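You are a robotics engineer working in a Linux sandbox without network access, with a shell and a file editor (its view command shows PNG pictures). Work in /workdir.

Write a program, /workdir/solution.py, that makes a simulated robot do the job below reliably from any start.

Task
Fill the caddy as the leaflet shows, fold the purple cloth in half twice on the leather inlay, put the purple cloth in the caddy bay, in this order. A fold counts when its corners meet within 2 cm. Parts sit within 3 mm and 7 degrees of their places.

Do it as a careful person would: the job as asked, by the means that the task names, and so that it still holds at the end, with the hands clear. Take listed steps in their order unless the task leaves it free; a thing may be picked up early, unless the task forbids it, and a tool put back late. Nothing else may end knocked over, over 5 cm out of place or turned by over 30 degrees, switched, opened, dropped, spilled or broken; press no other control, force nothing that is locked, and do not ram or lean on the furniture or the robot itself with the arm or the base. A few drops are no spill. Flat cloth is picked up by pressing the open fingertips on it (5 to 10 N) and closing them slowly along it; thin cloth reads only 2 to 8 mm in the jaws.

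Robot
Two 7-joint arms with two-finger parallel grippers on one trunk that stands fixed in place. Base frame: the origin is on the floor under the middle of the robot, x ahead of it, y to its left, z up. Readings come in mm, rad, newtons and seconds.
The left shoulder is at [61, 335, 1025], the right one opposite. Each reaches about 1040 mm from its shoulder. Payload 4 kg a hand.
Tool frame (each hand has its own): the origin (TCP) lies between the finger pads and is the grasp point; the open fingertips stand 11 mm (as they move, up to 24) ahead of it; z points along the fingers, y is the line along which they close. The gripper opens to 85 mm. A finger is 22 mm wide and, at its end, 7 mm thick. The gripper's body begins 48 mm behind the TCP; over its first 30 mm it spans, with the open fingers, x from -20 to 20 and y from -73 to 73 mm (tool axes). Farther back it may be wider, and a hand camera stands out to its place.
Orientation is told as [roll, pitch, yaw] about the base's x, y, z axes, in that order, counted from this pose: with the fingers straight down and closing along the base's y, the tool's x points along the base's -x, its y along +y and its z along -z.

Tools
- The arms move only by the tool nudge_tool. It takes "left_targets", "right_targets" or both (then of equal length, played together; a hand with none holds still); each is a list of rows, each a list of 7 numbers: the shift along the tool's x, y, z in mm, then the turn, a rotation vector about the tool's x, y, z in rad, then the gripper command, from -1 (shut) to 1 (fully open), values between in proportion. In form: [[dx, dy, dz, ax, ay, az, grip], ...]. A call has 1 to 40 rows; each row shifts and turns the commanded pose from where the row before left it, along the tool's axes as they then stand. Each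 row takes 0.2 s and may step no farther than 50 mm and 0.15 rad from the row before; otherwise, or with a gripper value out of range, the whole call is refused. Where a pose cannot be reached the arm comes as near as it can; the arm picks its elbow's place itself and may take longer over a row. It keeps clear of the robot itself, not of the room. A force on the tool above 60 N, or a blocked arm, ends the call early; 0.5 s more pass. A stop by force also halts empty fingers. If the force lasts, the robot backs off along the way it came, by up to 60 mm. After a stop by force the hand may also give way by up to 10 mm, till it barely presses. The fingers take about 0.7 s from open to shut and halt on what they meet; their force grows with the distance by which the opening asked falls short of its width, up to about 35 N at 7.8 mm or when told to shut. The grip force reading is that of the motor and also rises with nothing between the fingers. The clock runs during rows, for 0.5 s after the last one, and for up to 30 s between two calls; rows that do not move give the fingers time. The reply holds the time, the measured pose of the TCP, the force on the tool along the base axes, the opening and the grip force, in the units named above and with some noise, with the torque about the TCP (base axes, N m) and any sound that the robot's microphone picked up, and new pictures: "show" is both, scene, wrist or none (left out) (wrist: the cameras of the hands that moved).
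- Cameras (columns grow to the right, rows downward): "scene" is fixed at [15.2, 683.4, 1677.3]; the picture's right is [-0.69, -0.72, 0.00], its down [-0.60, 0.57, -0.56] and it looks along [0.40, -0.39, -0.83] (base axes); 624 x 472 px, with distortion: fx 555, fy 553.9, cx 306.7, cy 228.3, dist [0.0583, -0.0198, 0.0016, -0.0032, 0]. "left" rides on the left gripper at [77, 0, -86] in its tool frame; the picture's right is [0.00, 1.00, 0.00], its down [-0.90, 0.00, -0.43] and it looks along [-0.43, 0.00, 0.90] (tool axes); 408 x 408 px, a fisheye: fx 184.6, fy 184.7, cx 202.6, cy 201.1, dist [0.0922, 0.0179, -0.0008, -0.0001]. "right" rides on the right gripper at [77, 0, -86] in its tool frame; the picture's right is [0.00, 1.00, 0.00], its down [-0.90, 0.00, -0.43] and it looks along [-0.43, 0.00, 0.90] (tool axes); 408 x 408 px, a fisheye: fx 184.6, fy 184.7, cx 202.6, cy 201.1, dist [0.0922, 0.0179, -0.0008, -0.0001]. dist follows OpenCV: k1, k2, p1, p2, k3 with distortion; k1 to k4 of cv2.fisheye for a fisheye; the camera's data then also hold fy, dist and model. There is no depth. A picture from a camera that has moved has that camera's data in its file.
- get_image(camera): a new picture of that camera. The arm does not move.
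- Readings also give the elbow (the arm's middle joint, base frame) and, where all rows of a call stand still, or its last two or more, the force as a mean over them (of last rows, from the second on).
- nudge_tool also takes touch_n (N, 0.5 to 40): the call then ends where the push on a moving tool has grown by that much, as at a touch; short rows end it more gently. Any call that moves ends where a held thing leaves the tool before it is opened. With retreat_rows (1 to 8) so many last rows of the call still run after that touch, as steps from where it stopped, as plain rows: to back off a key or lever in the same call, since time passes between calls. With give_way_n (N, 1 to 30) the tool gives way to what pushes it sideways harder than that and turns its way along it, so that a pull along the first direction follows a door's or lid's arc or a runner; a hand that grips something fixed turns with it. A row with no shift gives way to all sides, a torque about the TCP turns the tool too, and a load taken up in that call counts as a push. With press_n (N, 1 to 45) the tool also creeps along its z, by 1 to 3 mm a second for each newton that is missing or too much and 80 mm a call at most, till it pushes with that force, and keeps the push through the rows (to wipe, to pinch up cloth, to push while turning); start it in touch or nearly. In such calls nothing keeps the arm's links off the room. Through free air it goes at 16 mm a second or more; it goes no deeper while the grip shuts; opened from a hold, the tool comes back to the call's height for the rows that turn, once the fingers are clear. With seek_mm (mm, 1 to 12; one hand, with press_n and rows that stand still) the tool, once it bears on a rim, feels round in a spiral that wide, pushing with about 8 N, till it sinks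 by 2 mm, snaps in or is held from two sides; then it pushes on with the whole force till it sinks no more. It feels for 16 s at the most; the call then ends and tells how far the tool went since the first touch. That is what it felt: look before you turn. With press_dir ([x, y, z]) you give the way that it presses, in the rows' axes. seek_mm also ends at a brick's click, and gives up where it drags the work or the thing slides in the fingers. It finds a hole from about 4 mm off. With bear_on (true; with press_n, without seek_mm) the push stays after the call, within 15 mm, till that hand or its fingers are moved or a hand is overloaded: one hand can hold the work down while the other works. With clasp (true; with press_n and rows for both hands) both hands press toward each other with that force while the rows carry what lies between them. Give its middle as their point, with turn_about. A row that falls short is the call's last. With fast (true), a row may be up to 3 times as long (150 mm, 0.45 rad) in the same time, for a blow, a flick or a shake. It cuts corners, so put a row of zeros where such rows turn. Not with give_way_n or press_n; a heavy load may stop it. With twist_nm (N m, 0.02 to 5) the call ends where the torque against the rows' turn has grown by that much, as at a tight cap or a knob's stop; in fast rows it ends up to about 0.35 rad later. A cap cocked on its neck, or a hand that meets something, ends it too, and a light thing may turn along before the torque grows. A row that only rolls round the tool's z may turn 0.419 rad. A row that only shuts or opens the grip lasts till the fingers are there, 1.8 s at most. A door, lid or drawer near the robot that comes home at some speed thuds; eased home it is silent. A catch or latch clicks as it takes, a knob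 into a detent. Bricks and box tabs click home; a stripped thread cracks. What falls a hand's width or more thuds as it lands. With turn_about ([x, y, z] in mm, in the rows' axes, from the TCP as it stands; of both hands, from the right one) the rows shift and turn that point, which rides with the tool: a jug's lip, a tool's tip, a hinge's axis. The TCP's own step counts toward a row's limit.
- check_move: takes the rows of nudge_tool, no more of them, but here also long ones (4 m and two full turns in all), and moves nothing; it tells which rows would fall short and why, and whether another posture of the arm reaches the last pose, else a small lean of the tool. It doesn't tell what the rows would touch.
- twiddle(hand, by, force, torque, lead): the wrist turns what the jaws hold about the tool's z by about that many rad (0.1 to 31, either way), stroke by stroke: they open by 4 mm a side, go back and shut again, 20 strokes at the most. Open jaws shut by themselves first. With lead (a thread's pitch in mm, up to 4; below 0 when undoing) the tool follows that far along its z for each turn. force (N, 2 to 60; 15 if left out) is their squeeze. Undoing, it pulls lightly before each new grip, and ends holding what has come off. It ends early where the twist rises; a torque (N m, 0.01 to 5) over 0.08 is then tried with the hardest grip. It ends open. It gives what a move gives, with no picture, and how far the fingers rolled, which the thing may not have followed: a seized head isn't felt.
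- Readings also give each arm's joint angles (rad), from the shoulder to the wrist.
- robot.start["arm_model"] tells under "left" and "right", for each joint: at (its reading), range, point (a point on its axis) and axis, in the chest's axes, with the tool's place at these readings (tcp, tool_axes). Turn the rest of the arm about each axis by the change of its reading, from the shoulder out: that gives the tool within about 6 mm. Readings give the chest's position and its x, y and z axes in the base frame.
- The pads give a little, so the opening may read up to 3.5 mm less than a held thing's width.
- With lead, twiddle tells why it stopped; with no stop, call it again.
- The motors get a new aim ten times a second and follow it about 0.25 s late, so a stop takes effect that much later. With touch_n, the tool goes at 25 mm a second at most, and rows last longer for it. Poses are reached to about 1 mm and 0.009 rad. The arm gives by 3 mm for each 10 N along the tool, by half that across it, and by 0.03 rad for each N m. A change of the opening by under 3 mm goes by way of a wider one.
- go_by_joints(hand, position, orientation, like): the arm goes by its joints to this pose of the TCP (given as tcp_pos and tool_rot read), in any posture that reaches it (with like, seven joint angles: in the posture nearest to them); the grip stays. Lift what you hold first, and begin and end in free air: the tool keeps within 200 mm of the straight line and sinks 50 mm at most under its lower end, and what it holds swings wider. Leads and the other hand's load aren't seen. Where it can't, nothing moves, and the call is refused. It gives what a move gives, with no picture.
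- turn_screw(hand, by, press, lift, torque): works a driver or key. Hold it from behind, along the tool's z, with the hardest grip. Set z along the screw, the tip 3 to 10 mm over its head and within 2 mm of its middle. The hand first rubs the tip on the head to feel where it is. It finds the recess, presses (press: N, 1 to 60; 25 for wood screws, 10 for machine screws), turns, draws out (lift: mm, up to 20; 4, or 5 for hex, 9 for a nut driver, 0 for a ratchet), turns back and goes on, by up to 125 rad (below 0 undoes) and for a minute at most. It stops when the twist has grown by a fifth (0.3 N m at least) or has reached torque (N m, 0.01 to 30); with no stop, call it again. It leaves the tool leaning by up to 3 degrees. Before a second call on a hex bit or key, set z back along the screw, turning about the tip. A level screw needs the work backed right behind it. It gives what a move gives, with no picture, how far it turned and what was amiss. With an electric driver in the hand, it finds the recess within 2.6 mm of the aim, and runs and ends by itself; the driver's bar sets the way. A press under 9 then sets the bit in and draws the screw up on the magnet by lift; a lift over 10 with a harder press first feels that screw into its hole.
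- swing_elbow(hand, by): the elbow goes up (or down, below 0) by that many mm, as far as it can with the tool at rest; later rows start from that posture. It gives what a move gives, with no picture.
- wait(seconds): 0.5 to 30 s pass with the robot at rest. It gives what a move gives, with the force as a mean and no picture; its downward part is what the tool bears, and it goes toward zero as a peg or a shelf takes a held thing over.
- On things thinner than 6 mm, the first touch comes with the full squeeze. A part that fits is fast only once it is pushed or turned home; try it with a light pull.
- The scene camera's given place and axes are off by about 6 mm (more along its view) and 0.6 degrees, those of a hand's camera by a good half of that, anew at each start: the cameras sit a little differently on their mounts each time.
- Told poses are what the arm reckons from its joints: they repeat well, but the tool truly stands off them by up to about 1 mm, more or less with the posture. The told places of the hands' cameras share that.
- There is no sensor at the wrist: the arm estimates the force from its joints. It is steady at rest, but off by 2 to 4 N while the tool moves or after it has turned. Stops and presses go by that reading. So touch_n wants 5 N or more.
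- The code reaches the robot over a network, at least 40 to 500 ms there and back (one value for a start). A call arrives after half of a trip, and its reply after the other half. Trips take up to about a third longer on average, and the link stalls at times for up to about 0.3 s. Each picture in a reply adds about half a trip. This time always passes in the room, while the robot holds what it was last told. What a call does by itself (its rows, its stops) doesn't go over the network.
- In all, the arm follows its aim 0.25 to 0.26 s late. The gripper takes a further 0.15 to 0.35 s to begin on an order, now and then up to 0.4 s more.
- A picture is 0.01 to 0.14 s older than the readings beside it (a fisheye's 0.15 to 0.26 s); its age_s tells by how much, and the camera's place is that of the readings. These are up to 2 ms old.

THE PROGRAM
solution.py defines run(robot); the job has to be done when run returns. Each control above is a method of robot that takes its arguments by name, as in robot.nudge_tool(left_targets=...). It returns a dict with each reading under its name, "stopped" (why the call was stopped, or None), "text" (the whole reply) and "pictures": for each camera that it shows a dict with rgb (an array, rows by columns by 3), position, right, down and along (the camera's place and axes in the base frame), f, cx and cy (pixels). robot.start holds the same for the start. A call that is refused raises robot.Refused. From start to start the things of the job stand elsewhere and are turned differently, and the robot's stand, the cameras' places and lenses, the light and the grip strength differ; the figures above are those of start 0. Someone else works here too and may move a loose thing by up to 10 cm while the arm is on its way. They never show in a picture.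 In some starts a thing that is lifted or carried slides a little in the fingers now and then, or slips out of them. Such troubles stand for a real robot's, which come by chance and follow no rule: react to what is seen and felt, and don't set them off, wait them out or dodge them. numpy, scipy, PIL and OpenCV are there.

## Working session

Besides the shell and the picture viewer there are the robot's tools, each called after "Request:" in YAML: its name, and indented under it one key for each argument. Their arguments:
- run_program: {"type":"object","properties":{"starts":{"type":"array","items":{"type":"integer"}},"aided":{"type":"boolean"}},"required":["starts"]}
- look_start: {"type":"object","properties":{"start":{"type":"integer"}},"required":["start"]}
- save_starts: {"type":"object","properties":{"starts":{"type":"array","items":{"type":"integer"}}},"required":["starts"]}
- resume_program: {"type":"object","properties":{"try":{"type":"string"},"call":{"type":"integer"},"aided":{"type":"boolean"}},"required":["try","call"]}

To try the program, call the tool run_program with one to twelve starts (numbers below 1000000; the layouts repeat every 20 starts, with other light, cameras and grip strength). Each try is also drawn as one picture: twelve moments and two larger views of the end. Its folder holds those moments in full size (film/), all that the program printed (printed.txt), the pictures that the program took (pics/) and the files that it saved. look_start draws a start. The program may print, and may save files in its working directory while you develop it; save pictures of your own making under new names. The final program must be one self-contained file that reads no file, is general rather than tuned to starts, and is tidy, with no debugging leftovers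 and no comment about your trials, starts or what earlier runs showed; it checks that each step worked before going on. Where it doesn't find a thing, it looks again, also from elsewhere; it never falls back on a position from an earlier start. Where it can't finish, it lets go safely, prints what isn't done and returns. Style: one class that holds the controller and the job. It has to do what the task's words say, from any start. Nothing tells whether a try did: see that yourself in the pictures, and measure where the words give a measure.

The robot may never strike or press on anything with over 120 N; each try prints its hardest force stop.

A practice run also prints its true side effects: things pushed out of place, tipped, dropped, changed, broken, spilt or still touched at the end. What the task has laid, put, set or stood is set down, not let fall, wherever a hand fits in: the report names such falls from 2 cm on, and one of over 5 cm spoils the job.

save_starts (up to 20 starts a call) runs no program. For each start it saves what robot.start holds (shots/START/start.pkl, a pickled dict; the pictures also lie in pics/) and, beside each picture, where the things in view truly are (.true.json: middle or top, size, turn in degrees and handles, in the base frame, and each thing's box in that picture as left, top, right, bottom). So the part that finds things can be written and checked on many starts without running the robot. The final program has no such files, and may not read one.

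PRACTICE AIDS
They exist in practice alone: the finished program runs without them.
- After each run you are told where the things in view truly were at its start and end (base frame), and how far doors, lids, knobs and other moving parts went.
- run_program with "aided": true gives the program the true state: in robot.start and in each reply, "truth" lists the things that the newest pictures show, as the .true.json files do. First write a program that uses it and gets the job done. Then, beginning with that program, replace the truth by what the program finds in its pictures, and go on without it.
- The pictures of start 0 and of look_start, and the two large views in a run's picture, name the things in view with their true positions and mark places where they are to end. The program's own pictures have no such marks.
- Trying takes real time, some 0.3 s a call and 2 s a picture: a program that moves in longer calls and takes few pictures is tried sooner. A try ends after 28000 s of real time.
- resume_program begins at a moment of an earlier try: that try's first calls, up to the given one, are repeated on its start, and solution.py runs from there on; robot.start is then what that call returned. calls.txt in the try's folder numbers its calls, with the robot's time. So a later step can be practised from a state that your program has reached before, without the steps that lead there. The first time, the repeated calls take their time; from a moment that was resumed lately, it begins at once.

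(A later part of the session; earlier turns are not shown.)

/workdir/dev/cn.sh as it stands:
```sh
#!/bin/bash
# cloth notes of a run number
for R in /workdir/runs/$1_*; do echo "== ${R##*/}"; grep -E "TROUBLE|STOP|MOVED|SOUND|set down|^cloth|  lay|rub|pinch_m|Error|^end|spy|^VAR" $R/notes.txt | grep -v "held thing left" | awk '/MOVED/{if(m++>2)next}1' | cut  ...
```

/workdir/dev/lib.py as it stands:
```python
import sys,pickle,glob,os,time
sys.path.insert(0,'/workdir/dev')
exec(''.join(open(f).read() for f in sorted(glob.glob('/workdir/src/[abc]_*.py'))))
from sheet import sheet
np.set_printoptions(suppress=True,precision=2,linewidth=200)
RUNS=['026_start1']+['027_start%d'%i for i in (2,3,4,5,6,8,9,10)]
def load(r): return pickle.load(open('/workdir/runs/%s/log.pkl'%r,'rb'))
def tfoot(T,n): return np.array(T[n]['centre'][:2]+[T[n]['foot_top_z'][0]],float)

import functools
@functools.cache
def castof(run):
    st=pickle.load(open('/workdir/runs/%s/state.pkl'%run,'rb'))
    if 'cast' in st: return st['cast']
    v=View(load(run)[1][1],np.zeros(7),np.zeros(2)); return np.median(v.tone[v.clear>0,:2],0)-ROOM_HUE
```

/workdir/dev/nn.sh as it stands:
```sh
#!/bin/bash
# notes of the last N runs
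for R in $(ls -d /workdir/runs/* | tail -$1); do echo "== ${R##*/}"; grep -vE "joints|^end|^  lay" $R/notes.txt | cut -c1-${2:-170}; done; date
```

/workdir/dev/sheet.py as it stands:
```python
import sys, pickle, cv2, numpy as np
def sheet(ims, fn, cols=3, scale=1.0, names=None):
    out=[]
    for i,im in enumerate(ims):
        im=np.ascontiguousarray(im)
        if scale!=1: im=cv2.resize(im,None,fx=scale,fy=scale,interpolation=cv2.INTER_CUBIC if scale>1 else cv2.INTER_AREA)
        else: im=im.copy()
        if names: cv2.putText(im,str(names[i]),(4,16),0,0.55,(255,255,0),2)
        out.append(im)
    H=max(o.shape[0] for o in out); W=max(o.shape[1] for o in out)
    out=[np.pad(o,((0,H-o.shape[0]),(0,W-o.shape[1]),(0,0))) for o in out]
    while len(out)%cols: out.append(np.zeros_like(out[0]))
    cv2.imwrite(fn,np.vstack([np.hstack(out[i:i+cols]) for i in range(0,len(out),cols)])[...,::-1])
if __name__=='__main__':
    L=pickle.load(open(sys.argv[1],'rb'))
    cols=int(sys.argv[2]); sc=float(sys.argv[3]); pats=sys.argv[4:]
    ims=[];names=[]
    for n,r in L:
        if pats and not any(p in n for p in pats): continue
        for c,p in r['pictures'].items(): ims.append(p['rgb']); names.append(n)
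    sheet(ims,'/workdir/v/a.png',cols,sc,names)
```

```bash
cd /workdir; cat src/c_xcloth.py; cat dev/wrap.py; cat dev/m25.py; cat dev/p1.py
```

```text
# ---------------------------------------------------------------- the cloth

def find_cloth(view, middle, z):
    """The outline of the largest purple patch at the height z, or None without one."""
    grid = level_grid(np.r_[middle[:2], z], 320, 1.0)
    purple = (np.nan_to_num(seen_at([view], 'purple', grid)) > 0.5).astype(np.uint8)
    patches, _ = cv2.findContours(cv2.morphologyEx(purple, cv2.MORPH_OPEN, np.ones((3, 3))),
                                  cv2.RETR_EXTERNAL, cv2.CHAIN_APPROX_NONE)
    patch = max(patches, key=cv2.contourArea, default=None)
    if patch is None or cv2.contourArea(patch) < 2500:
        return None
    border = grid[patch[:, 0, 1], patch[:, 0, 0]]
    yaw = cv2.minAreaRect(border[:, :2].astype(np.float32))[2]
    outward = border @ yawed(yaw) @ CORNERS.T
    weights = np.exp((outward - outward.max(0)) / 1.5)
    return Outline((weights / weights.sum(0)).T @ border, border, cv2.contourArea(patch))


def cloth_axis(cloth, near):
    """The direction of the cloth's sides that is nearest to an azimuth."""
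    sides = cloth.corners - np.roll(cloth.corners, 1, 0)
    direction = azimuth((norm(sides)[:, None] ** 2 * toward(4 * azimuth(sides))).sum(0)) / 4
    return near + wrap(direction - near, 90)


def cloth_size(cloth, direction):
    """Its extent along a direction and across it."""
    return np.ptp(cloth.border @ yawed(direction), axis=0)[:2]


def pinch_points(cloth, fold):
    """Each hand's point on the line that halves the cloth's open sides at a right angle."""
    corners = cloth.corners[(cloth.corners @ toward(cloth_axis(cloth, fold.start[2]) - 90)).argsort()]
    sides = np.array([pair[(pair @ toward(fold.start[2])).argsort()] for pair in (corners[:2], corners[2:])])
    back, front = np.average(sides, 0, [fold.pinches[hand].open_side for hand in HANDS])
    axes = yawed(azimuth(front - back) + fold.skew)
    middle = (front + back) / 2 + fold.shift * axes[:, 0]
    border = (cloth.border - middle) @ axes
    across = border[abs(border[:, 0]) < 22, 1]
    edges = {side: across[side * across > side * across.mean()].mean() for side in (1, -1)}
    return {hand: middle + (edges[side] - side * fold.pinches[hand].inset) * axes[:, 1]
            for hand, side in zip(HANDS, (1, -1))}


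def has_moved(cloth, view):
    """Whether the outline fits the picture no better where it is than a little way off."""
    shifts = np.vstack([np.zeros(3), 12 * toward(np.arange(0, 360, 45)), 20 * toward(np.arange(0, 360, 30))])
    border = cloth.border[::4] + shifts[:, None]
    outward = 5 * unit(cloth.border[::4] - cloth.corners.mean(0))
    edge = seen_at([view], 'purple', border - outward) - seen_at([view], 'purple', border + outward)
    fits = np.nansum(edge * (norm(border - view.place) < 300), 1)
    return fits[0] < fits[1:].max() + 5


def side_middle(view, pick, across):
    """How far ahead of the pinched line the middle of the cloth lies, in a band beside one hand."""
    ahead = np.arange(-150.0, 151)
    band = np.array([placed(pick, np.outer(ahead, [1, 0, 0]) + [0, across - np.sign(across) * inward, -2])
                     for inward in (20, 25, 30)])
    blueness = np.nan_to_num(seen_at([view], 'blueness', band), nan=-0.3).mean(0)
    rise = np.convolve(blueness, [1, 1, 1, 0, -1, -1, -1], 'same') * (abs(abs(ahead) - 112) < 33)
    return (ahead[(rise * (ahead < 0)).argmax()] + ahead[(rise * (ahead > 0)).argmin()]) / 2

# ======== development wrapper
import pickle, traceback, inspect
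np.set_printoptions(suppress=True, precision=1, linewidth=250)
NOTES=open('notes.txt','w'); LOG=[]; T={}; JOB=[None]; SNAP={}; STATE=None; N0=0
def freeze(j):
    d={k:v for k,v in j.__dict__.items() if k not in('robot','reply','leaflet_points')}
    d['seen']={PARTS.index(p):tuple(v) for p,v in j.seen.items()}; d['waiting']=[PARTS.index(p) for p in j.waiting]
    d['held']=j.held and (PARTS.index(j.held.part),*j.held[1:])
    d['cloth']=j.cloth and tuple(j.cloth)
    return pickle.dumps(d)
def thaw(j,b):
    import base64
    d=pickle.loads(base64.b64decode(b)); d.pop('leaflet_points',None)
    d['seen']={PARTS[i]:Sighting(*v) for i,v in d.get('seen',{}).items()}; d['waiting']=[PARTS[i] for i in d.get('waiting',[])]
    d['held']=d.get('held') and Hold(PARTS[d['held'][0]],*d['held'][1:])
    d['cloth']=d.get('cloth') and Outline(*d['cloth'])
    j.__dict__.update(d)
    if j.leaflet is not None: j.leaflet_points=leaflet_points(j.leaflet)
    for h in HANDS: j.aim[h]=j.pose(h)
def say(*a): print(*a, file=NOTES, flush=True)
def tfoot(n): return np.array(T[n]['centre'][:2]+[T[n]['foot_top_z'][0]],float)
class Spy:
    def __init__(s,r): s.r=r; s.start=r.start; s.Refused=r.Refused; s.n=0; s.far=0; s.farn=0; s.was=set(); s.note(r.start,'start')
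    def note(s,rep,name):
        j=JOB[0]; held=j.held.part.name if j and j.held else None
        for t in rep.get('truth',[]):
            o=T.get(t['name'])
            if o and 'centre' in t and t['name']!=held and t['name'] not in s.was and 'cloth' not in t['name'] and norm(np.array(t['centre'])-o['centre'])>3: say('   MOVED',s.n,rep['t'],t['name'],o['centre'],t['centre'],o.get('yaw'),t.get('yaw'),'tilt',t.get('tilt'),'tcp',rep['left_tcp_pos'])
            T[t['name']]=t
            if t['name']!=held: s.was.discard(t['name'])
        if held: s.was.add(held)
        if rep.get('pictures') and name!='start':
            st=[f.function for f in inspect.stack()[2:7]]
            r={k:v for k,v in rep.items() if k!='truth'}; r['T']=dict(T); r['n']=s.n; r['held']=held
            LOG.append(('/'.join(x for x in st if x not in('look','f','<listcomp>','g'))[:40],r))
    def __getattr__(s,name):
        def f(**k):
            j=JOB[0]
            if j: SNAP[s.n]=freeze(j)
            s.n+=1
            rep=getattr(s.r,name)(**k)
            if name!='check_move':
                if (rep['stopped'] and 'touch_n' not in k) or ('out of reach' in rep['text'] and name!='swing_elbow'): say('   STOP',s.n,rep['t'],name,(rep['stopped'] or rep['text'][-300:])[:200],rep['left_tcp_pos'])
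                if name=='go_by_joints': say('   joints',k['hand'],s.n,rep[k['hand']+'_joint angles'])
                for l in rep['text'].split('\n'):
                    if 'sound' in l or 'heard' in l: say('   SOUND',s.n,l[:150])
                s.note(rep,name)
                if j and j.inlay is not None and rep['left_elbow'][1]-j.inlay[1]>s.far: s.far=rep['left_elbow'][1]-j.inlay[1]; s.farn=s.n
            return rep
        return f
def spy(name,after):
    old=getattr(CaddyJob,name)
    def g(self,*a,**k):
        try: out=old(self,*a,**k)
        except Trouble as e: say('   TROUBLE in',name,self.robot.n,e); raise
        try: after(self,out,*a,**k)
        except Exception as e: say('   (spy',name,repr(e),')')
        return out
    setattr(CaddyJob,name,g)
def _scan(j,o,**k): say('scan',j.robot.n,' '.join('%s %.2f%s e%.0f'%(p.name[:3],s.score,'L'*int(s.axis[2]<.5),norm((middle_of(p,s)-T[p.name]['centre'])[:2]) if p.name in T else -1) for p,s in j.seen.items()))
def _grasp(j,o,p):
    s=j.seen[p]; say(p.name[:6],j.robot.n,'t%.0f'%j.reply['t'],'score %.2f %.1f'%(s.score,s.contrast),'err',(middle_of(p,s)-T[p.name]['centre']) if p.name in T else '','pose',j.aim['left'][3:5],'hold',np.array(j.held[1:]),'w',j.width('left'),'q',np.array(j.reply['left_joint angles'])[[2,4,5,6]])
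spy('scan',_scan); spy('grasp',_grasp)
spy('survey',lambda j,o:say('survey',j.robot.n,j.inlay,j.leaflet,j.caddy,np.round(j.mount*[1,1,1,10,10,10,100],1)))
spy('insert',lambda j,o:say('      in',o,j.robot.n,j.aim['left'][3:5],j.caddy))
spy('set_down',lambda j,o:say('      set down',j.robot.n,j.aim['left']))
spy('find_holes',lambda j,o,v:say('   find_holes',j.robot.n,j.caddy))
def run(robot):
    j=JOB[0]=CaddyJob(Spy(robot))
    if STATE:
        import base64
        j.which=int(np.argmin([norm(pickle.loads(base64.b64decode(b))['aim']['left'][:3]-robot.start['left_tcp_pos']) for b,n in STATE])); w=j.which
        thaw(j,STATE[w][0]); j.robot.n=STATE[w][1]; j.which=w
    try: main(j)
    except Exception: say(traceback.format_exc()); print(traceback.format_exc()[-600:])
    say('end',j.robot.n,j.reply['t'],'elbow',j.robot.far,j.robot.farn)
    st={k:v for k,v in j.__dict__.items() if k not in('robot','reply','seen','waiting','held','cloth')}
    SNAP[j.robot.n]=freeze(j); pickle.dump(SNAP,open('snap.pkl','wb')); pickle.dump(st,open('state.pkl','wb')); pickle.dump(LOG,open('log.pkl','wb'))

def tcorners(): return np.array(T['purple cloth']['own_corners'])
def spread(C): return max(norm(a-b) for a in C for b in C)
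def pairs(C): return np.array([norm(C[i]-C[k]) for i in range(4) for k in range(i)])
def ftips(j): return {h:(j.pose(h)[:3]+tip_length(0)*tool_axes(j.pose(h))[:,2]) for h in HANDS}
def cstate(j):
    C=tcorners(); o=j.cloth
    if norm(C[0]-C[3])>150 and norm(C[0]-C[1])>150: return 'flat %s'%C.mean(0)[:2]
    if norm(C[0]-C[1])>150:
        D=C@yawed(azimuth(C[0]+C[3]-C[1]-C[2])-90); return 'strip top-bottom L %s R %s len %.0f at %s'%((D[3]-D[0]).round().astype(int),(D[2]-D[1]).round().astype(int),norm(C[3]-C[2]),C.mean(0)[:2].round())
    C=C[np.argsort([1,2,3,0])] if 0 else C[[3,0,1,2]]
    D=(C-C.mean(0))@yawed(cloth_axis(o,-95)); return 'SPREAD %.0f (c3 c0 c1 c2) along %s across %s z %s'%(spread(C),D[:,0].round().astype(int),D[:,1].round().astype(int),(C[:,2]-740).astype(int))
spy('look_at_cloth',lambda j,o,*a:say('cloth',j.robot.n,'size',cloth_size(o,cloth_axis(o,0)).round().astype(int),cstate(j)))
spy('plan_lay',lambda j,o,*a:say('  lay',j.robot.n,o[0,[0,1,3]],'lean',[g.lean for g in a[2].values()],'half %.0f'%a[2]['left'].across))
RUB0=CaddyJob.rub
def _rub(j,o,op,f):
    if f>6 and len(op)==2: pk(j,'pinched')
    elif f>6: say('  rub',j.robot.n,'w',[j.width(h) for h in op])
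spy('rub',_rub)
def _pm(j,o,ahead,aside,*a,**k):
    way=cloth_axis(j.cloth,-95); B=(j.cloth.border-j.cloth.corners.mean(0))@yawed(way)-[ahead,aside,0]; y=B[abs(B[:,0])<12,1]
    say('  pinch_middle',o,ahead,aside,a,'edges %.1f %.1f'%(y[y>0].mean(),y[y<0].mean()))
spy('pinch_middle',_pm)
def peek(j,tag,m,way,hands=('left',)):
    j.move({h:[j.aim[h]] for h in hands},show='wrist'); C=tcorners()
    say('  ',tag,'w',[j.width(h) for h in hands],((C-np.r_[m[:2],740])@yawed(way)).round().astype(int).tolist(),'spread %.0f'%spread(C))
def pk(j,tag,hands=HANDS):
    j.move({h:[j.aim[h]] for h in hands},show='wrist'); C=tcorners(); t=ftips(j)
    way=azimuth(t['left']-t['right'])-90; D=(C-t['right'])@yawed(way)
    say('  pk',tag,j.robot.n,'w',j.width('left'),j.width('right'),'along',D[:,0].round().astype(int),'across',D[:,1].round().astype(int),'z',(C[:,2]-740).astype(int))

spy('tip_ridge',lambda j,o,*a:say('  tip_ridge',j.robot.n,a[2],'w',j.width('left')))
HM0=has_moved
def has_moved(c,v):
    o=HM0(c,v)
    if o: say('  has_moved!',JOB[0].robot.n,c.corners.mean(0),tcorners().mean(0))
    return o
def layout():
    c=T['purple cloth']['centre'][:2]; return int(np.argmin([norm(np.subtract(c,x)) for x in LAYOUTS]))
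LAYOUTS=[[504.0, 230.0], [422.0, 228.0], [503.0, 75.0], [521.0, 229.0], [546.0, 206.0], [580.0, 127.0], [472.0, 251.0], [583.0, 235.0], [422.0, 228.0], [394.0, 142.0], [580.0, 118.0], [494.0, 92.0], [434.0, 97.0], [572.0, 129.0], [583.0, 237.0], [571.0, 279.0], [465.0, 148.0], [622.0, 128.0], [566.0, 131.0], [427.0, 141.0]]
V={0:(1,44,-4.5),1:(1,19,-4.5),2:(1,19,-4.5),3:(0,19,-5),4:(1,44,-4.5),5:(1,19,-3),6:(1,44,-3),7:(1,19,-6),9:(1,44,-4.5),10:(1,19,-4.5),11:(0,19,-5)}
def main(j):
    v=V[layout()]; say('VARIANT',layout(),v)
    P=FOLDS[0].pinches; P['left']=P['left']._replace(rolls=bool(v[0]))
    P=FOLDS[1].pinches; P['right']=P['right']._replace(opening=v[1],inset=v[2])
    j.work()
import re
def sub(f,a,b):
    s=open('/workdir/src/'+f).read(); assert s.count(a)==1,(f,a,s.count(a)); open('/workdir/src/'+f,'w').write(s.replace(a,b))
def between(f,a,b,new):
    s=open('/workdir/src/'+f).read(); i=s.index(a); k=s.index(b,i); open('/workdir/src/'+f,'w').write(s[:i]+new+s[k:])
```

```bash
cd /workdir; cat src/d_ctl.py; cat src/e_parts.py
```

```text
class CaddyJob:
    """The controller of both arms and the job that they do."""

    def __init__(self, robot):
        self.robot = robot
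        self.reply = robot.start
        chest, chest_axes = np.array(self.reply['chest position']), np.array(self.reply['chest axes'])
        self.shoulder, self.aim, self.opening = {}, {}, {}
        for hand in HANDS:
            model = robot.start['arm_model'][hand]
            self.shoulder[hand] = chest + np.array(model['point'][1]) @ chest_axes
            self.opening[hand] = FULL_OPENING
            spin = np.sign(np.dot(model['axis'][6], -np.array(model['tool_axes'][2])))
            heading = self.bearing(hand, self.reply[hand + '_tcp_pos'])
            heading += spin * np.degrees(self.reply[hand + '_joint angles'][6])
            self.aim[hand] = np.r_[0, 0, 0, heading, 0, 0]
            self.aim[hand] = self.pose(hand)
        self.mount, self.cast = np.zeros(7), np.zeros(2)
        self.inlay = self.caddy = self.leaflet = self.leaflet_points = self.held = self.cloth = None
        self.waiting = list(PARTS)  # the parts that are not in the caddy yet
        self.seen = {}  # where they were last seen

    # ------------------------------------------------------------ controller

    def bearing(self, hand, point):
        return azimuth(np.asarray(point, float)[:3] - self.shoulder[hand])

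    def facing(self, hand, point, heading):
        """The heading, counted so that turning to it keeps the last joint off its end."""
        bearing = self.bearing(hand, point)
        return bearing + wrap(heading - bearing)

    def pose(self, hand):
        axes = Rotation.from_euler('xyz', self.reply[hand + '_tool_rot']).as_matrix() @ yawed(180)
        heading, roll, dip = Rotation.from_matrix(axes).as_euler('ZXY', degrees=True)
        heading = self.aim[hand][3] + wrap(heading - self.aim[hand][3])
        return np.r_[self.reply[hand + '_tcp_pos'], heading, -dip, roll]

    def width(self, hand):
        return self.reply[hand + '_grip_width']

    def rows(self, paths, step, turn=0.14):
        """The rows that lead the hands together through their poses (each with or without an opening)."""
        rows = {hand: [] for hand in paths}
        at = {hand: np.r_[self.aim[hand], self.opening[hand]] for hand in paths}
        for goals in zip(*paths.values()):
            goals = {hand: np.r_[goal, at[hand][6]][:7] for hand, goal in zip(paths, goals)}
            count = max(max(norm(goals[h][:3] - at[h][:3]) / step,
                            np.radians(abs(goals[h][3:6] - at[h][3:6]).sum()) / turn) for h in paths)
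            for hand, goal in goals.items():
                poses = np.linspace(at[hand], goal, max(1, int(np.ceil(count))) + 1)
                axes = tool_axes(poses)
                shifts = np.einsum('ni,nij->nj', np.diff(poses[:, :3], axis=0), axes[:-1])
                turns = Rotation.from_matrix(axes[:-1].transpose(0, 2, 1) @ axes[1:]).as_rotvec()
                grip = float(np.clip(2 * goal[6] / FULL_OPENING - 1, -1, 1))
                rows[hand] += [[*map(float, s), *map(float, t), grip] for s, t in zip(shifts, turns)]
            at = goals
        return rows, at

    def move(self, paths, step=45.0, rest=0, **options):
        """Plays the paths; tells whether they were played to their end."""
        rows, ends = self.rows(paths, step)
        for hand in paths:
            rows[hand] += [[0.0] * 6 + rows[hand][-1][6:]] * rest
        for first in range(0, len(rows[hand]), 40):
            targets = {hand + '_targets': rows[hand][first:first + 40] for hand in paths}
            self.reply = self.robot.nudge_tool(**targets, **options)
            whole = not self.reply['stopped'] and 'out of reach' not in self.reply['text']
            if not whole:
                break
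        for hand, end in ends.items():
            self.aim[hand], self.opening[hand] = end[:6], end[6]
            error = self.pose(hand) - end[:6]
            settled = whole and 'press_n' not in options and norm(error[:3]) < 3
            self.aim[hand] = end[:6] + error * (0.5 if settled else 1.0)
        return whole

    def in_reach(self, paths):
        rows, _ = self.rows(paths, 150, 0.4)
        return 'short' not in self.robot.check_move(**{hand + '_targets': rows[hand] for hand in paths})['text']

    def go(self, hand, *poses, **options):
        """Leads a hand through free air."""
        if not self.move({hand: poses}, **options):
            raise Trouble(f"the {hand} hand did not get there: {self.reply['stopped'] or 'out of reach'}")

    def feel(self, hand, pose, force=8):
        """Leads a hand gently toward a pose; tells whether it touched something on the way."""
        return not self.move({hand: [pose]}, step=10, touch_n=force)

    def settle(self, goals, within=0.4):
        """Trims the hands until they read their goals."""
        for _ in range(3):
            if all(norm(self.pose(hand)[:3] - goal[:3]) < within for hand, goal in goals.items()):
                break
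            self.move({hand: [goal] for hand, goal in goals.items()}, rest=1)

    def set_jaws(self, hands, opening, rest=3, **options):
        return self.move({hand: [np.r_[self.aim[hand], opening]] for hand in hands}, rest=rest, **options)

    def awkwardness(self, hand, poses, opening, obstacles, room=20.0):
        """For each pose, a cost of the arm's strain and of a tight fit; 10 and more means that it won't do."""
        strain = np.maximum(arm_strain(self.shoulder[hand], poses),
                            1 + (wrist_of(poses)[:, 1] - self.inlay[1] - SIDE_ROOM) / 60)
        clearance = hand_clearance(poses, opening, obstacles)
        return strain + strain ** 2 + 2.5 * np.maximum(0, 1 - clearance / room) + 10 * (strain > 1) + 10 * (clearance < 1)

    def lift_elbow(self, hand):
        """Swings an elbow that stands out sideways up again, to keep it off the walls."""
        sideways = unit(np.cross(UP, wrist_of(self.aim[hand]) - self.shoulder[hand]))
        if abs((self.reply[hand + '_elbow'] - self.shoulder[hand]) @ sideways) > 110:
            self.reply = self.robot.swing_elbow(hand=hand, by=250)

    def travel(self, hand, goal, step=45.0):
        """Leads a hand over the parts and round the leaflet to a pose."""
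        start = self.aim[hand]
        first, last = (raised(pose, max(0, CLEAR_Z - 15 - pose[2])) for pose in (start, goal[:6]))
        middle = (first + last) / 2
        if self.leaflet is not None:
            def cost(back):
                via = middle - [back, 0, 0, 0, 0, 0]
                poses = np.vstack([np.linspace(first, via, 8), np.linspace(via, last, 8)])
                return self.awkwardness(hand, poses, FULL_OPENING, self.leaflet_points, 50).mean() + abs(back) / 900
            middle[0] -= min((0, 50, 100, 160, 220, -60, -120), key=cost)
        if first[2] > start[2] + 5:
            self.go(hand, first, step=step)
        self.lift_elbow(hand)
        self.go(hand, np.r_[middle, goal[6:]], last, goal[:6], step=step)

    def ease_arm(self, hand, pose):
        """Takes a free hand to a pose in the open and gives its arm an easy posture."""
        self.travel(hand, pose)
        here = self.reply[hand + '_tcp_pos'], self.reply[hand + '_tool_rot']
        if abs(np.subtract(self.reply[hand + '_joint angles'], EASY_JOINTS))[[2, 4, 5]].max() > 0.6:
            self.reply = self.robot.go_by_joints(hand=hand, position=here[0], orientation=here[1], like=EASY_JOINTS)
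            self.aim[hand] = self.pose(hand)

    def look(self, pose=None):
        """What the left hand's camera sees, from a pose or from where it is."""
        if pose is not None:
            self.travel('left', np.asarray(pose, float))
        self.move({'left': [self.aim['left']]}, show='wrist')
        return View(self.reply, self.mount, self.cast)

    # ------------------------------------------------------------ finding things

    def survey(self):
        """Finds the inlay, the leaflet and the caddy from high up, and calibrates the camera on the caddy."""
        self.move({hand: [raised(self.aim[hand], HOME[hand][2] - self.aim[hand][2])] for hand in HANDS})
        for hand in reversed(HANDS):
            self.ease_arm(hand, HOME[hand])
        view, views = self.look([450, 170, 1060, -10, 25, 0]), []
        self.cast = np.median(view.tone[view.clear > 0, :2], 0) - ROOM_HUE
        for stations in (((450, 170), (420, -90), (450, 430)), ((380, 480), (560, 400), (580, 150), (520, -60))):
            views += [self.look([x, y, 1060, self.bearing('left', [x, y, 0]) / 2, 25, 0]) for x, y in stations]
            found = [find_inlay(views), find_leaflet(views),
                     find_caddy(views, PARTS, WORK_MIDDLE, WORK_HALF, np.arange(0, 360, 3.0))]
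            if min(score for _, score in found) > 0.35:
                break
        else:
            raise Trouble('the inlay, the leaflet or the caddy is not in sight')
        self.inlay, self.leaflet, self.caddy = (spot for spot, _ in found)
        self.leaflet_points = leaflet_points(self.leaflet)
        holes = placed(self.caddy, [96, 0, 0])
        views += [self.look(camera_over(holes + [0, aside, 0], CLEAR_Z, [heading, tilt, 0]))
                  for aside, heading, tilt in ((-30, -70, 0), (0, 0, 10), (30, 70, 0))]
        self.find_holes(views[-2])
        for _ in range(2):
            self.caddy, self.mount, _ = fit_caddy(views[-3:] + views[:3:2], self.caddy, PARTS, self.mount)
        for view in views:
            view.remount(self.mount)
        self.inlay, self.leaflet = find_inlay(views)[0], find_leaflet(views[:-3])[0]
        self.leaflet_points = leaflet_points(self.leaflet)

    def find_holes(self, view):
        """Finds the caddy anew, near where it was, and fits it to its free holes."""
        for back in (0, 60, 120):
            if back:
                view = self.look(camera_over(placed(self.caddy, [90 - back, 0, 0]), CLEAR_Z + back, [0, 15, 0]))
            spot, score = find_caddy([view], self.waiting, self.caddy, 130, self.caddy[3] + np.arange(-45, 46, 2.0))
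            if score > 0.25:
                self.caddy = spot
                if self.waiting:
                    self.caddy = fit_caddy([view], spot, self.waiting)[0]
                return
        raise Trouble('the caddy is not in sight')

    def hole(self, part):
        return placed(self.caddy, [*part.hole[:2], 0])

    def on_table(self, points):
        """Which points lie where a loose part may be: on the table or in the bay, and not under the leaflet."""
        on_leaflet, on_caddy = ((points - spot[:3]) @ yawed(spot[3]) for spot in (self.leaflet, self.caddy))
        return ((points[..., 0] > self.inlay[0] - INLAY_SIDE / 2 - 35)
                & ((on_leaflet[..., 0] < -5) | (abs(on_leaflet[..., 1]) > LEAFLET_WIDTH / 2))
                & ((abs(on_caddy[..., :2]) > CADDY_SIZE / 2 + 6).any(-1)
                   | (abs(on_caddy[..., :2] - BAY_MIDDLE) < BAY_SIZE / 2 - 7).all(-1)))

    def search(self, views, parts, grid):
        """Notes where the parts are, standing or else lying, so that no two share a place."""
        for part in parts:
            self.seen.pop(part, None)
        for lying in (False, True):
            missing = [part for part in parts if part not in self.seen or self.seen[part].score < 0.4]
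            allowed = self.on_table(grid)
            for other in set(self.seen) - set(missing):
                allowed &= norm((grid - middle_of(other, self.seen[other]))[..., :2]) > other.width / 2 + 5
            found = [(part, self.seen.pop(part)) for part in missing if part in self.seen]
            found += [(part, sighting) for part in missing for sighting in sightings(views, part, grid, allowed, lying)]
            for part, sighting in sorted(found, key=lambda pair: -pair[1].score):
                taken = any(norm((middle_of(other, there) - middle_of(part, sighting))[:2]) < 22
                            for other, there in self.seen.items())
                if sighting.score > 0.17 and part not in self.seen and not taken:
                    self.seen[part] = sighting

    def scan(self, thorough=False):
        """Looks over the table for all the waiting parts, and once more from elsewhere if one is missing."""
        grid = level_grid(WORK_MIDDLE + 2 * UP, WORK_HALF, 4.0)
        views, (x, y) = [], self.inlay[:2]
        rounds = ([(-140, -30), (-140, -200), (-140, -370), (70, -370), (70, -200), (70, -30)],
                  [(40, 150), (-40, 300), (-140, 150), (-40, -110), (-40, -450), (170, -300)])
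        for stations in rounds:
            for ahead, aside in stations:
                point = np.array([max(x + ahead, 300), y + aside, CLEAR_Z + 50])
                poses = poses_at(point, [self.bearing('left', point) * 0.6], range(0, 60, 10))
                costs = self.awkwardness('left', poses, FULL_OPENING, self.leaflet_points, 50)
                best = (costs + abs(poses[:, 4] - 20 * (ahead > 0)) / 100).argmin()
                if costs[best] < 10:
                    views.append(self.look(poses[best]))
            self.search(views, self.waiting, grid)
            if sum(seen.score > 0.35 for seen in self.seen.values()) == len(self.waiting) and not thorough:
                break

    def obstacles(self, but):
        """Points on the leaflet and on all the parts but one."""
        loose = [hull_points(part, seen.foot, seen.axis) for part, seen in self.seen.items() if part != but]
        stowed = [hull_points(part, self.hole(part) - HOLE_DEPTH * UP) for part in PARTS if part not in self.waiting]
        return np.vstack([self.leaflet_points, *loose, *stowed])

    def station(self, point, side):
        """An easy pose from which the camera sees a point from its left (1) or its right (-1)."""
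        bearing = self.bearing('left', point)
        choices = np.array(list(product((120, 90, 60), (0, -40, 40, -80, 80), range(-20, 60, 10))))
        poses = np.array([camera_over(point + 85 * toward(bearing + side * around), CLEAR_Z, [bearing + turn, tilt, 0])
                          for around, turn, tilt in choices])
        costs = self.awkwardness('left', poses, FULL_OPENING, self.leaflet_points, 40)
        return poses[(costs + abs(choices - [120, 0, 0]) @ [1 / 60, 1 / 110, 1 / 150]).argmin()]

    def locate(self, part):
        """Looks at a part closely from two sides; gives those views."""
        for _ in range(3):
            if part not in self.seen:
                break
            middle = middle_of(part, self.seen[part])
            views = [self.look(self.station(middle, side)) for side in (1, -1)]
            self.seen[part] = fit_part(views, part, *self.seen[part][:2], 10.0)
            if self.seen[part].score < 0.22:
                self.search(views, [part], level_grid(np.r_[middle[:2], TABLE_Z + 2], 130, 4.0))
            if part in self.seen and norm(middle_of(part, self.seen[part]) - middle) < 20:
                return views
        raise Trouble(f'the {part.name} is not where it was')

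    # ------------------------------------------------------------ filling the caddy

    def best_hold(self, part, poses, opening, extra=0.0):
        """The easiest of the poses at which the fingers may come down round a part or leave it."""
        obstacles = self.obstacles(part)
        costs = np.max([self.awkwardness('left', raised(poses, up), opening, obstacles) for up in (0, 30, 70)], 0)
        best = (costs + extra).argmin()
        if costs[best] >= 10:
            raise Trouble(f'there is no room for the hand at the {part.name}')
        return poses[best]

    def check_hold(self, part):
        if abs(self.width('left') - part.width + 1) > 3.5:
            raise Trouble(f'the {part.name} is not in the fingers')

    def grasp_pose(self, part, opening):
        seen = self.seen[part]
        if seen.axis[2] < 0.5:
            return self.best_hold(part, self.lying_grasps(part, seen), opening)
        headings = self.bearing('left', seen.foot) + np.arange(-120, 121, 15)
        poses = poses_at(seen.foot + part.grip_at * UP, headings, range(0, 70, 10))
        poses[:, 2] += poses[:, 4] / 12
        return self.best_hold(part, poses, opening, poses[:, 4] / 40 + abs(poses[:, 3] - headings.mean() / 2) / 200)

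    def grasp(self, part):
        """Takes a part and lifts it, after a last look from right above it."""
        opening = min(part.width + 24, FULL_OPENING)
        for leeway in (3.5, 8):
            views = self.locate(part)
            seen, goal = self.seen[part], self.grasp_pose(part, opening)
            self.travel('left', np.r_[raised(goal, CLEAR_Z - 15 - goal[2]), opening])
            views.append(self.look())
            check = fit_part(views[-1:], part, seen.foot, seen.axis)
            if check.score > 0.4 / leeway and norm((check.foot - seen.foot)[:2]) < leeway:
                break
        else:
            raise Trouble(f'the {part.name} has moved')
        self.seen[part] = fit_part(views, part, seen.foot, seen.axis, 3.0)
        goal[:2] += (middle_of(part, self.seen[part]) - middle_of(part, seen))[:2]
        if self.feel('left', goal, 6) and self.pose('left')[2] > goal[2] + 4:
            raise Trouble(f'the fingers met something at the {part.name}')
        self.settle({'left': goal})
        self.set_jaws(['left'], 0, rest=4)
        self.check_hold(part)
        seen, offset = self.seen[part], self.pose('left')[:3] - self.seen[part].foot
        turn = 90 * np.sign(seen.axis @ toward(goal[3])) * (seen.axis[2] < 0.5)
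        forward = toward(goal[3]) if turn == 0 else -np.sign(turn) * UP
        self.held = Hold(part, goal[4] + turn, offset @ forward, offset @ seen.axis)
        self.go('left', raised(goal, self.carry_height() - goal[2]), step=25)
        self.check_hold(part)

    def lying_grasps(self, part, seen):
        """Grasps from which a quarter turn of the wrist stands a lying part up."""
        point, poses = seen.foot + seen.axis * (part.height - 18), []
        for turn, tilts in ((0, (-25, -15)), (180, (55, 65))):
            for tilt in tilts:
                angles = [self.facing('left', point, azimuth(seen.axis) + turn), tilt, 0]
                lowest = tips_at(np.r_[point[:2], seen.foot[2] - part.width / 2 + 3], angles, part.width)
                poses.append(lowest if lowest[2] > point[2] else np.r_[point, angles])
        return np.array(poses)

    def carry_height(self):
        return max(CLEAR_Z - 15, TABLE_Z + 95 + self.held.up)

    def holding_at(self, foot, headings):
        """The poses that hold the part upright with its foot at a point."""
        poses = poses_at(foot + self.held.up * UP, headings, [self.held.tilt])
        poses[:, :3] += self.held.ahead * toward(poses[:, 3])
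        return poses

    def release(self):
        """Opens the fingers a little and draws them up and off the part."""
        part, self.held = self.held.part, None
        self.set_jaws(['left'], part.width + 9)
        pose = self.aim['left']
        self.go('left', raised(pose, 40), np.r_[raised(pose, CLEAR_Z - pose[2]), FULL_OPENING], step=25)

    def set_down(self):
        """Stands the held part on a free place of the inlay."""
        part = self.held.part
        feet = placed(self.inlay, level_grid(np.zeros(3), 120, 60).reshape(-1, 3))
        feet = feet[norm((feet[:, None] - self.obstacles(part))[..., :2]).min(1) > 60]
        poses = np.vstack([self.holding_at(foot, self.bearing('left', foot) + np.arange(-120, 121, 30)) for foot in feet])
        away = norm((poses - self.aim['left'])[:, :2]) / 1500 + abs(poses[:, 3] - self.aim['left'][3]) / 400
        goal = self.best_hold(part, poses, FULL_OPENING, away + norm((poses[:, :3] - self.inlay[:3])[:, :2]) / 400)
        self.travel('left', raised(goal, self.carry_height() - goal[2]), step=30)
        self.go('left', raised(goal, 15), step=20)
        self.feel('left', raised(goal, -15), 6)
        self.seen[part] = Sighting(np.r_[goal[:2], TABLE_Z], UP, 1.0, 0.0)
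        self.release()

    def insert(self):
        """Sinks the held part into its hole; tells whether it went in."""
        part = self.held.part
        headings = self.bearing('left', self.hole(part)) + np.arange(-105, 106, 15)
        poses = self.holding_at(self.hole(part) - HOLE_DEPTH * UP, headings)
        angles = self.best_hold(part, poses, part.width + 9, abs(headings - self.aim['left'][3]) / 300)[3:]
        for _ in range(3):
            behind = self.hole(part) - (77 + angles[1] / 2) * toward(angles[0])
            self.travel('left', np.r_[behind[:2], self.carry_height(), angles], step=30)
            view = self.look()
            self.check_hold(part)
            spot, _, share = fit_caddy([view], self.caddy, [part])
            if share > 0.6 and norm(spot[:2] - self.caddy[:2]) < 3:
                break
            self.find_holes(view)
        else:
            raise Trouble(f'the hole of the {part.name} is not clear')
        self.caddy = spot
        rim = self.holding_at(self.hole(part), angles[:1])[0]
        self.go('left', raised(rim, self.carry_height() - rim[2]), raised(rim, 10), step=20)
        self.settle({'left': raised(rim, 10)})
        self.feel('left', raised(rim, -HOLE_DEPTH - 8))
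        if self.pose('left')[2] > rim[2] - 15:
            down = [float(x) for x in -UP @ tool_axes(rim)]
            self.move({'left': [self.aim['left']]}, rest=2, press_n=10, seek_mm=6, press_dir=down)
        self.check_hold(part)
        if self.pose('left')[2] > rim[2] - 12:
            self.go('left', raised(rim, self.carry_height() - rim[2]), step=20)
            return False
        self.release()
        return True

    def check_caddy(self):
        """Puts each part whose hole shows empty back among the waiting ones."""
        view = self.look(camera_over(placed(self.caddy, [20, 0, 0]), CLEAR_Z + 30, [0, 15, 0]))
        self.waiting = [part for part in PARTS if fit_caddy([view], self.caddy, [part])[2] > 0.85]
        if self.waiting:
            raise Trouble(f'the {self.waiting[0].name} is not in its hole')

    def stow(self, part):
        """One go at bringing a part into its hole. A part that lies or is held askew is stood up for the next go."""
        self.grasp(part)
        if not -10 < self.held.tilt < 45 or not self.insert():
            self.set_down()
            return
        self.waiting.remove(part)
        del self.seen[part]

    def recover(self):
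        """Frees the left hand after trouble: what it still holds is set down."""
        if self.held and self.width('left') > self.held.part.width - 5:
            self.set_down()
        self.held, pose = None, self.aim['left']
        self.set_jaws(['left'], min(FULL_OPENING, self.width('left') + 12))
        self.move({'left': [raised(pose, max(0, CLEAR_Z - pose[2]))]}, step=25)
        self.set_jaws(['left'], FULL_OPENING)
        self.ease_arm('left', HOME['left'])

    def fill_caddy(self):
        self.scan()
        troubles = 0
        for _ in range(4 * len(PARTS)):
            try:
                if not self.waiting:
                    return self.check_caddy()
                self.stow(self.waiting[0])
                if self.reply['left_joint angles'][5] < 0.2:
                    self.ease_arm('left', HOME['left'])
            except Trouble as trouble:
                troubles += 1
                print(f'Looking again: {trouble}.')
                self.recover()
                if troubles == 8:
                    break
                self.scan(thorough=troubles > 2)
        raise Trouble('not all parts went in')
```

```bash
cd /workdir; cat dev/t33.py; cat nn.sh cn.sh; sed -n 1,80p src/c_view.py; ls runs | tail -5; ls runs/081* | head -30
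```

```text
exec(open('/workdir/dev/lib.py').read())
for run in sorted(sum([glob.glob('/workdir/runs/%s_*'%r) for r in sys.argv[1:]],[])):
    st=pickle.load(open(run+'/state.pkl','rb')); S=pickle.load(open(run+'/snap.pkl','rb')); L=pickle.load(open(run+'/log.pkl','rb')); out=[]
    for t,r in [x for x in L if 'pk' in x[0]][:2]:
        aim=pickle.loads(S[r['n']])['aim']; tips={h:aim[h][:3]+tip_length(0)*tool_axes(aim[h])[:,2] for h in HANDS}
        d=tips['left']-tips['right']; pick=np.r_[(tips['left']+tips['right'])[:2]/2,744,azimuth(d)-90,0]; half=norm(d[:2])/2
        C=(np.array(r['T']['purple cloth']['own_corners'])-pick[:3])@yawed(pick[3])
        m=[side_middle(View(r,st['mount'],st['cast']),pick,half),side_middle(View(r,np.zeros(7),np.zeros(2),'right'),pick,-half)]
        tr=[(C[0,0]+C[3,0])/2,(C[1,0]+C[2,0])/2] if half>90 else [np.nan,(C[:,0].min()+C[:,0].max())/2]
        out.append('%s true %s'%(np.round(m,1),np.round(tr,1)))
    print(run[-3:],*out)


# ---------------------------------------------------------------- pictures

class View:
    """A picture of a hand's camera, corrected by its mount (a shift, a turn, a zoom) and its colour cast."""

    def __init__(self, reply, mount, cast, hand='left'):
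        picture = reply['pictures'][hand]
        self.rgb = cv2.GaussianBlur(np.asarray(picture['rgb'], np.float32), (0, 0), 0.6)
        self.told_focal = np.array([picture['f'], picture['fy']])
        self.centre = np.array([picture['cx'], picture['cy']])
        self.lens = np.r_[picture['dist'][3::-1], 1.0]
        self.told = np.array([picture['right'], picture['down'], picture['along']]).T
        self.tcp, self.tool = np.array(reply[hand + '_tcp_pos']), self.told @ CAMERA_TURN.T
        self.remount(mount)
        self.clear = self.clear_part(reply[hand + '_grip_width'])
        self.neutral = np.float32([*cast, np.log(np.percentile(self.rgb[self.clear > 0].mean(-1), 70) + 8)])
        self.tone = self.tone_of(self.rgb)

    def remount(self, mount):
        self.place = self.tcp + self.tool @ (CAMERA_PLACE + mount[:3])
        self.axes = self.told @ Rotation.from_rotvec(mount[3:6], degrees=True).as_matrix()
        self.focal = self.told_focal * (1 + mount[6])

    def project(self, points):
        q = (points - self.place) @ self.axes
        aside = norm(q[..., :2]) + 1e-9
        angle = np.arctan2(aside, q[..., 2])
        return q[..., :2] * (angle * np.polyval(self.lens, angle ** 2) / aside)[..., None] * self.focal + self.centre

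    def on_level(self, pixels, z):
        """Where the pixels' rays meet the height z."""
        flat = (pixels - self.centre) / self.focal
        angles = np.linspace(0, 1.6, 800)
        angle = np.interp(norm(flat), angles * np.polyval(self.lens, angles ** 2), angles)[..., None]
        rays = np.concatenate([unit(flat) * np.sin(angle), np.cos(angle)], -1) @ self.axes.T
        return self.place + rays * ((z - self.place[2]) / np.minimum(rays[..., 2:], -1e-3))

    def clear_part(self, opening):
        """1 where the picture shows the room, 0 on the hand and outside the lens."""
        mask = np.zeros(self.rgb.shape[:2], np.uint8)
        cv2.circle(mask, tuple(map(int, self.centre)), int(1.18 * self.focal[0]), 1, -1)
        tip, half = tip_length(opening), opening / 2
        cuts = [(12, half - 1, half + 9, tip + 1), (12, half - 1, half + 14, tip - 36),
                (20, 0.8 * half - 3, half + 24, tip - 48), (21, 12, 68, -70)]
        mask[int(self.centre[1] + 0.6 * self.focal[1]):] = 0
        for side, pair in product((-1, 1), zip(cuts, cuts[1:])):
            corners = np.array([(x, side * y, z) for wide, *ys, z in pair for x in (-wide, wide) for y in ys])
            pixels = self.project(self.tcp + corners @ self.tool.T)
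            cv2.fillConvexPoly(mask, cv2.convexHull(pixels.astype(np.int32)), 0)
        return mask.astype(np.float32)

    def tone_of(self, rgb):
        """Redness, blueness and lightness, as logarithms."""
        red, green, blue = np.moveaxis(np.log(rgb.astype(np.float32) + 8), -1, 0)
        return np.dstack([red - green, blue - green, (red + green + blue) / 3]) - self.neutral

    @cached_property
    def ground(self):
        """The tone that the picture would have without the small things in it."""
        scale = min(1.0, 21 * max(self.place[2] - TABLE_Z - 60, 80) / (95 * self.focal[0]))
        small = cv2.resize(np.dstack([self.rgb, self.clear]), None, fx=scale, fy=scale, interpolation=cv2.INTER_AREA)
        neutral = np.indices(small.shape[:2]).sum(0)[..., None] % 2 * 255
        median = cv2.medianBlur(np.where(small[..., 3:] > 0.5, small[..., :3], neutral).astype(np.uint8), 21)
        return self.tone_of(cv2.resize(median, self.clear.shape[::-1]))

    @cached_property
    def colours(self):
        """For each of COLOURS, how surely a pixel shows a small thing of that colour."""
        pale, deep = np.array(list(COLOURS.values()), np.float32).transpose(1, 0, 2)
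        span, match = (deep - pale) / TONE_SPREADS, 0.0
        glow = ramp(self.ground[..., 1:2], -0.05, 0.25) * np.float32(CLOTH_GLOW)
        for tone in (self.tone, self.tone - glow):
            off = (tone[:, :, None] - pale) / TONE_SPREADS
            along = np.clip((off * span).sum(-1) / (span * span).sum(-1), 0, 1)
            match = np.maximum(match, np.exp(-0.25 * ((off - along[..., None] * span) ** 2).sum(-1)))
        return match * ramp(norm((self.tone - self.ground) / [0.1, 0.13, 0.3]), 0.5, 1.5)[..., None]

    @cached_property
081_start227
081_start228
081_start229
081_start230
081_start231
runs/081_start220:
calls.txt
film
film.png
log.pkl
notes.txt
pics
printed.txt
snap.pkl
solution.py
state.pkl

runs/081_start221:
calls.txt
film
film.png
log.pkl
notes.txt
pics
printed.txt
snap.pkl
solution.py
state.pkl

runs/081_start222:
calls.txt
film
film.png
log.pkl
notes.txtcat: nn.sh: No such file or directory
cat: cn.sh: No such file or directory
```

```bash
cd /workdir; cat dev/nn.sh dev/cn.sh; cat dev/pick.py; grep -n "cloth\|rub\|pinch" runs/081_start220/notes.txt | cut -c1-200; ls runs/081_start220/pics | tail -8
```

```text
#!/bin/bash
# notes of the last N runs
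for R in $(ls -d /workdir/runs/* | tail -$1); do echo "== ${R##*/}"; grep -vE "joints|^end|^  lay" $R/notes.txt | cut -c1-${2:-170}; done; date
#!/bin/bash
# cloth notes of a run number
for R in /workdir/runs/$1_*; do echo "== ${R##*/}"; grep -E "TROUBLE|STOP|MOVED|SOUND|set down|^cloth|  lay|rub|pinch_m|Error|^end|spy|^VAR" $R/notes.txt | grep -v "held thing left" | awk '/MOVED/{if(m++>2)next}1' | cut -c1-150; done
# pick.py cols scale run:n,n,... -> v/a.png
import sys,pickle
sys.path.insert(0,'/workdir/dev')
from sheet import sheet
ims=[];names=[]
for a in sys.argv[3:]:
    run,ns=a.split(':'); ns=[int(x) for x in ns.split(',')]
    for t,r in pickle.load(open('/workdir/runs/%s/log.pkl'%run,'rb')):
        if r['n'] in ns:
            for c,p in r['pictures'].items(): ims.append(p['rgb']); names.append('%s %d %s'%(run[-3:],r['n'],c[0]))
sheet(ims,'/workdir/v/a.png',int(sys.argv[1]),float(sys.argv[2]),names)
21:cloth 171 size [257 255] flat [500.2 232. ]
23:  pk pinched 184 w 2.1 3.7 along [-112 -105  112  104] across [241  -8  -6 243] z [1 1 1 2]
25:cloth 195 size [130 258] strip top-bottom L [ 7 -5 -1] R [11 -4  0] len 249 at [405. 234.]
28:  pk pinched 209 w 2.1 0.0 along [-105  111  112 -102] across [-3 13 20  4] z [2 2 1 1]
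30:cloth 217 size [131 254] strip top-bottom L [ 9 -6 -1] R [11 -4 -1] len 242 at [403. 244.]
32:  pk pinched 230 w 2.1 2.8 along [-100  107  110  -99] across [-13   2  14  -2] z [2 2 1 1]
34:cloth 241 size [131 130] SPREAD 19 (c3 c0 c1 c2) along [-1 -3  8 -3] across [ 8 -6 -9  7] z [2 3 1 1]
36:  rub 250 w [6.9]
37:  pinch_middle True 10 7 () edges 58.6 -67.1
38:cloth 259 size [106 129] SPREAD 47 (c3 c0 c1 c2) along [13 -9  1 -5] across [ -1 -23  19   5] z [ 5 22  5  6]
286_left.json
286_left.png
288_left.json
288_left.png
301_left.json
301_left.png
303_left.json
303_left.png
```

```bash
cd /workdir; python dev/pick.py 2 1.5 081_start220:241,259; ls runs/081_start220/film
```

```text
00_0s.png
01_29s.png
02_54s.png
03_88s.png
04_111s.png
05_145s.png
06_196s.png
07_248s.png
08_312s.png
09_394s.png
10_495s.png
11_607s.png
```

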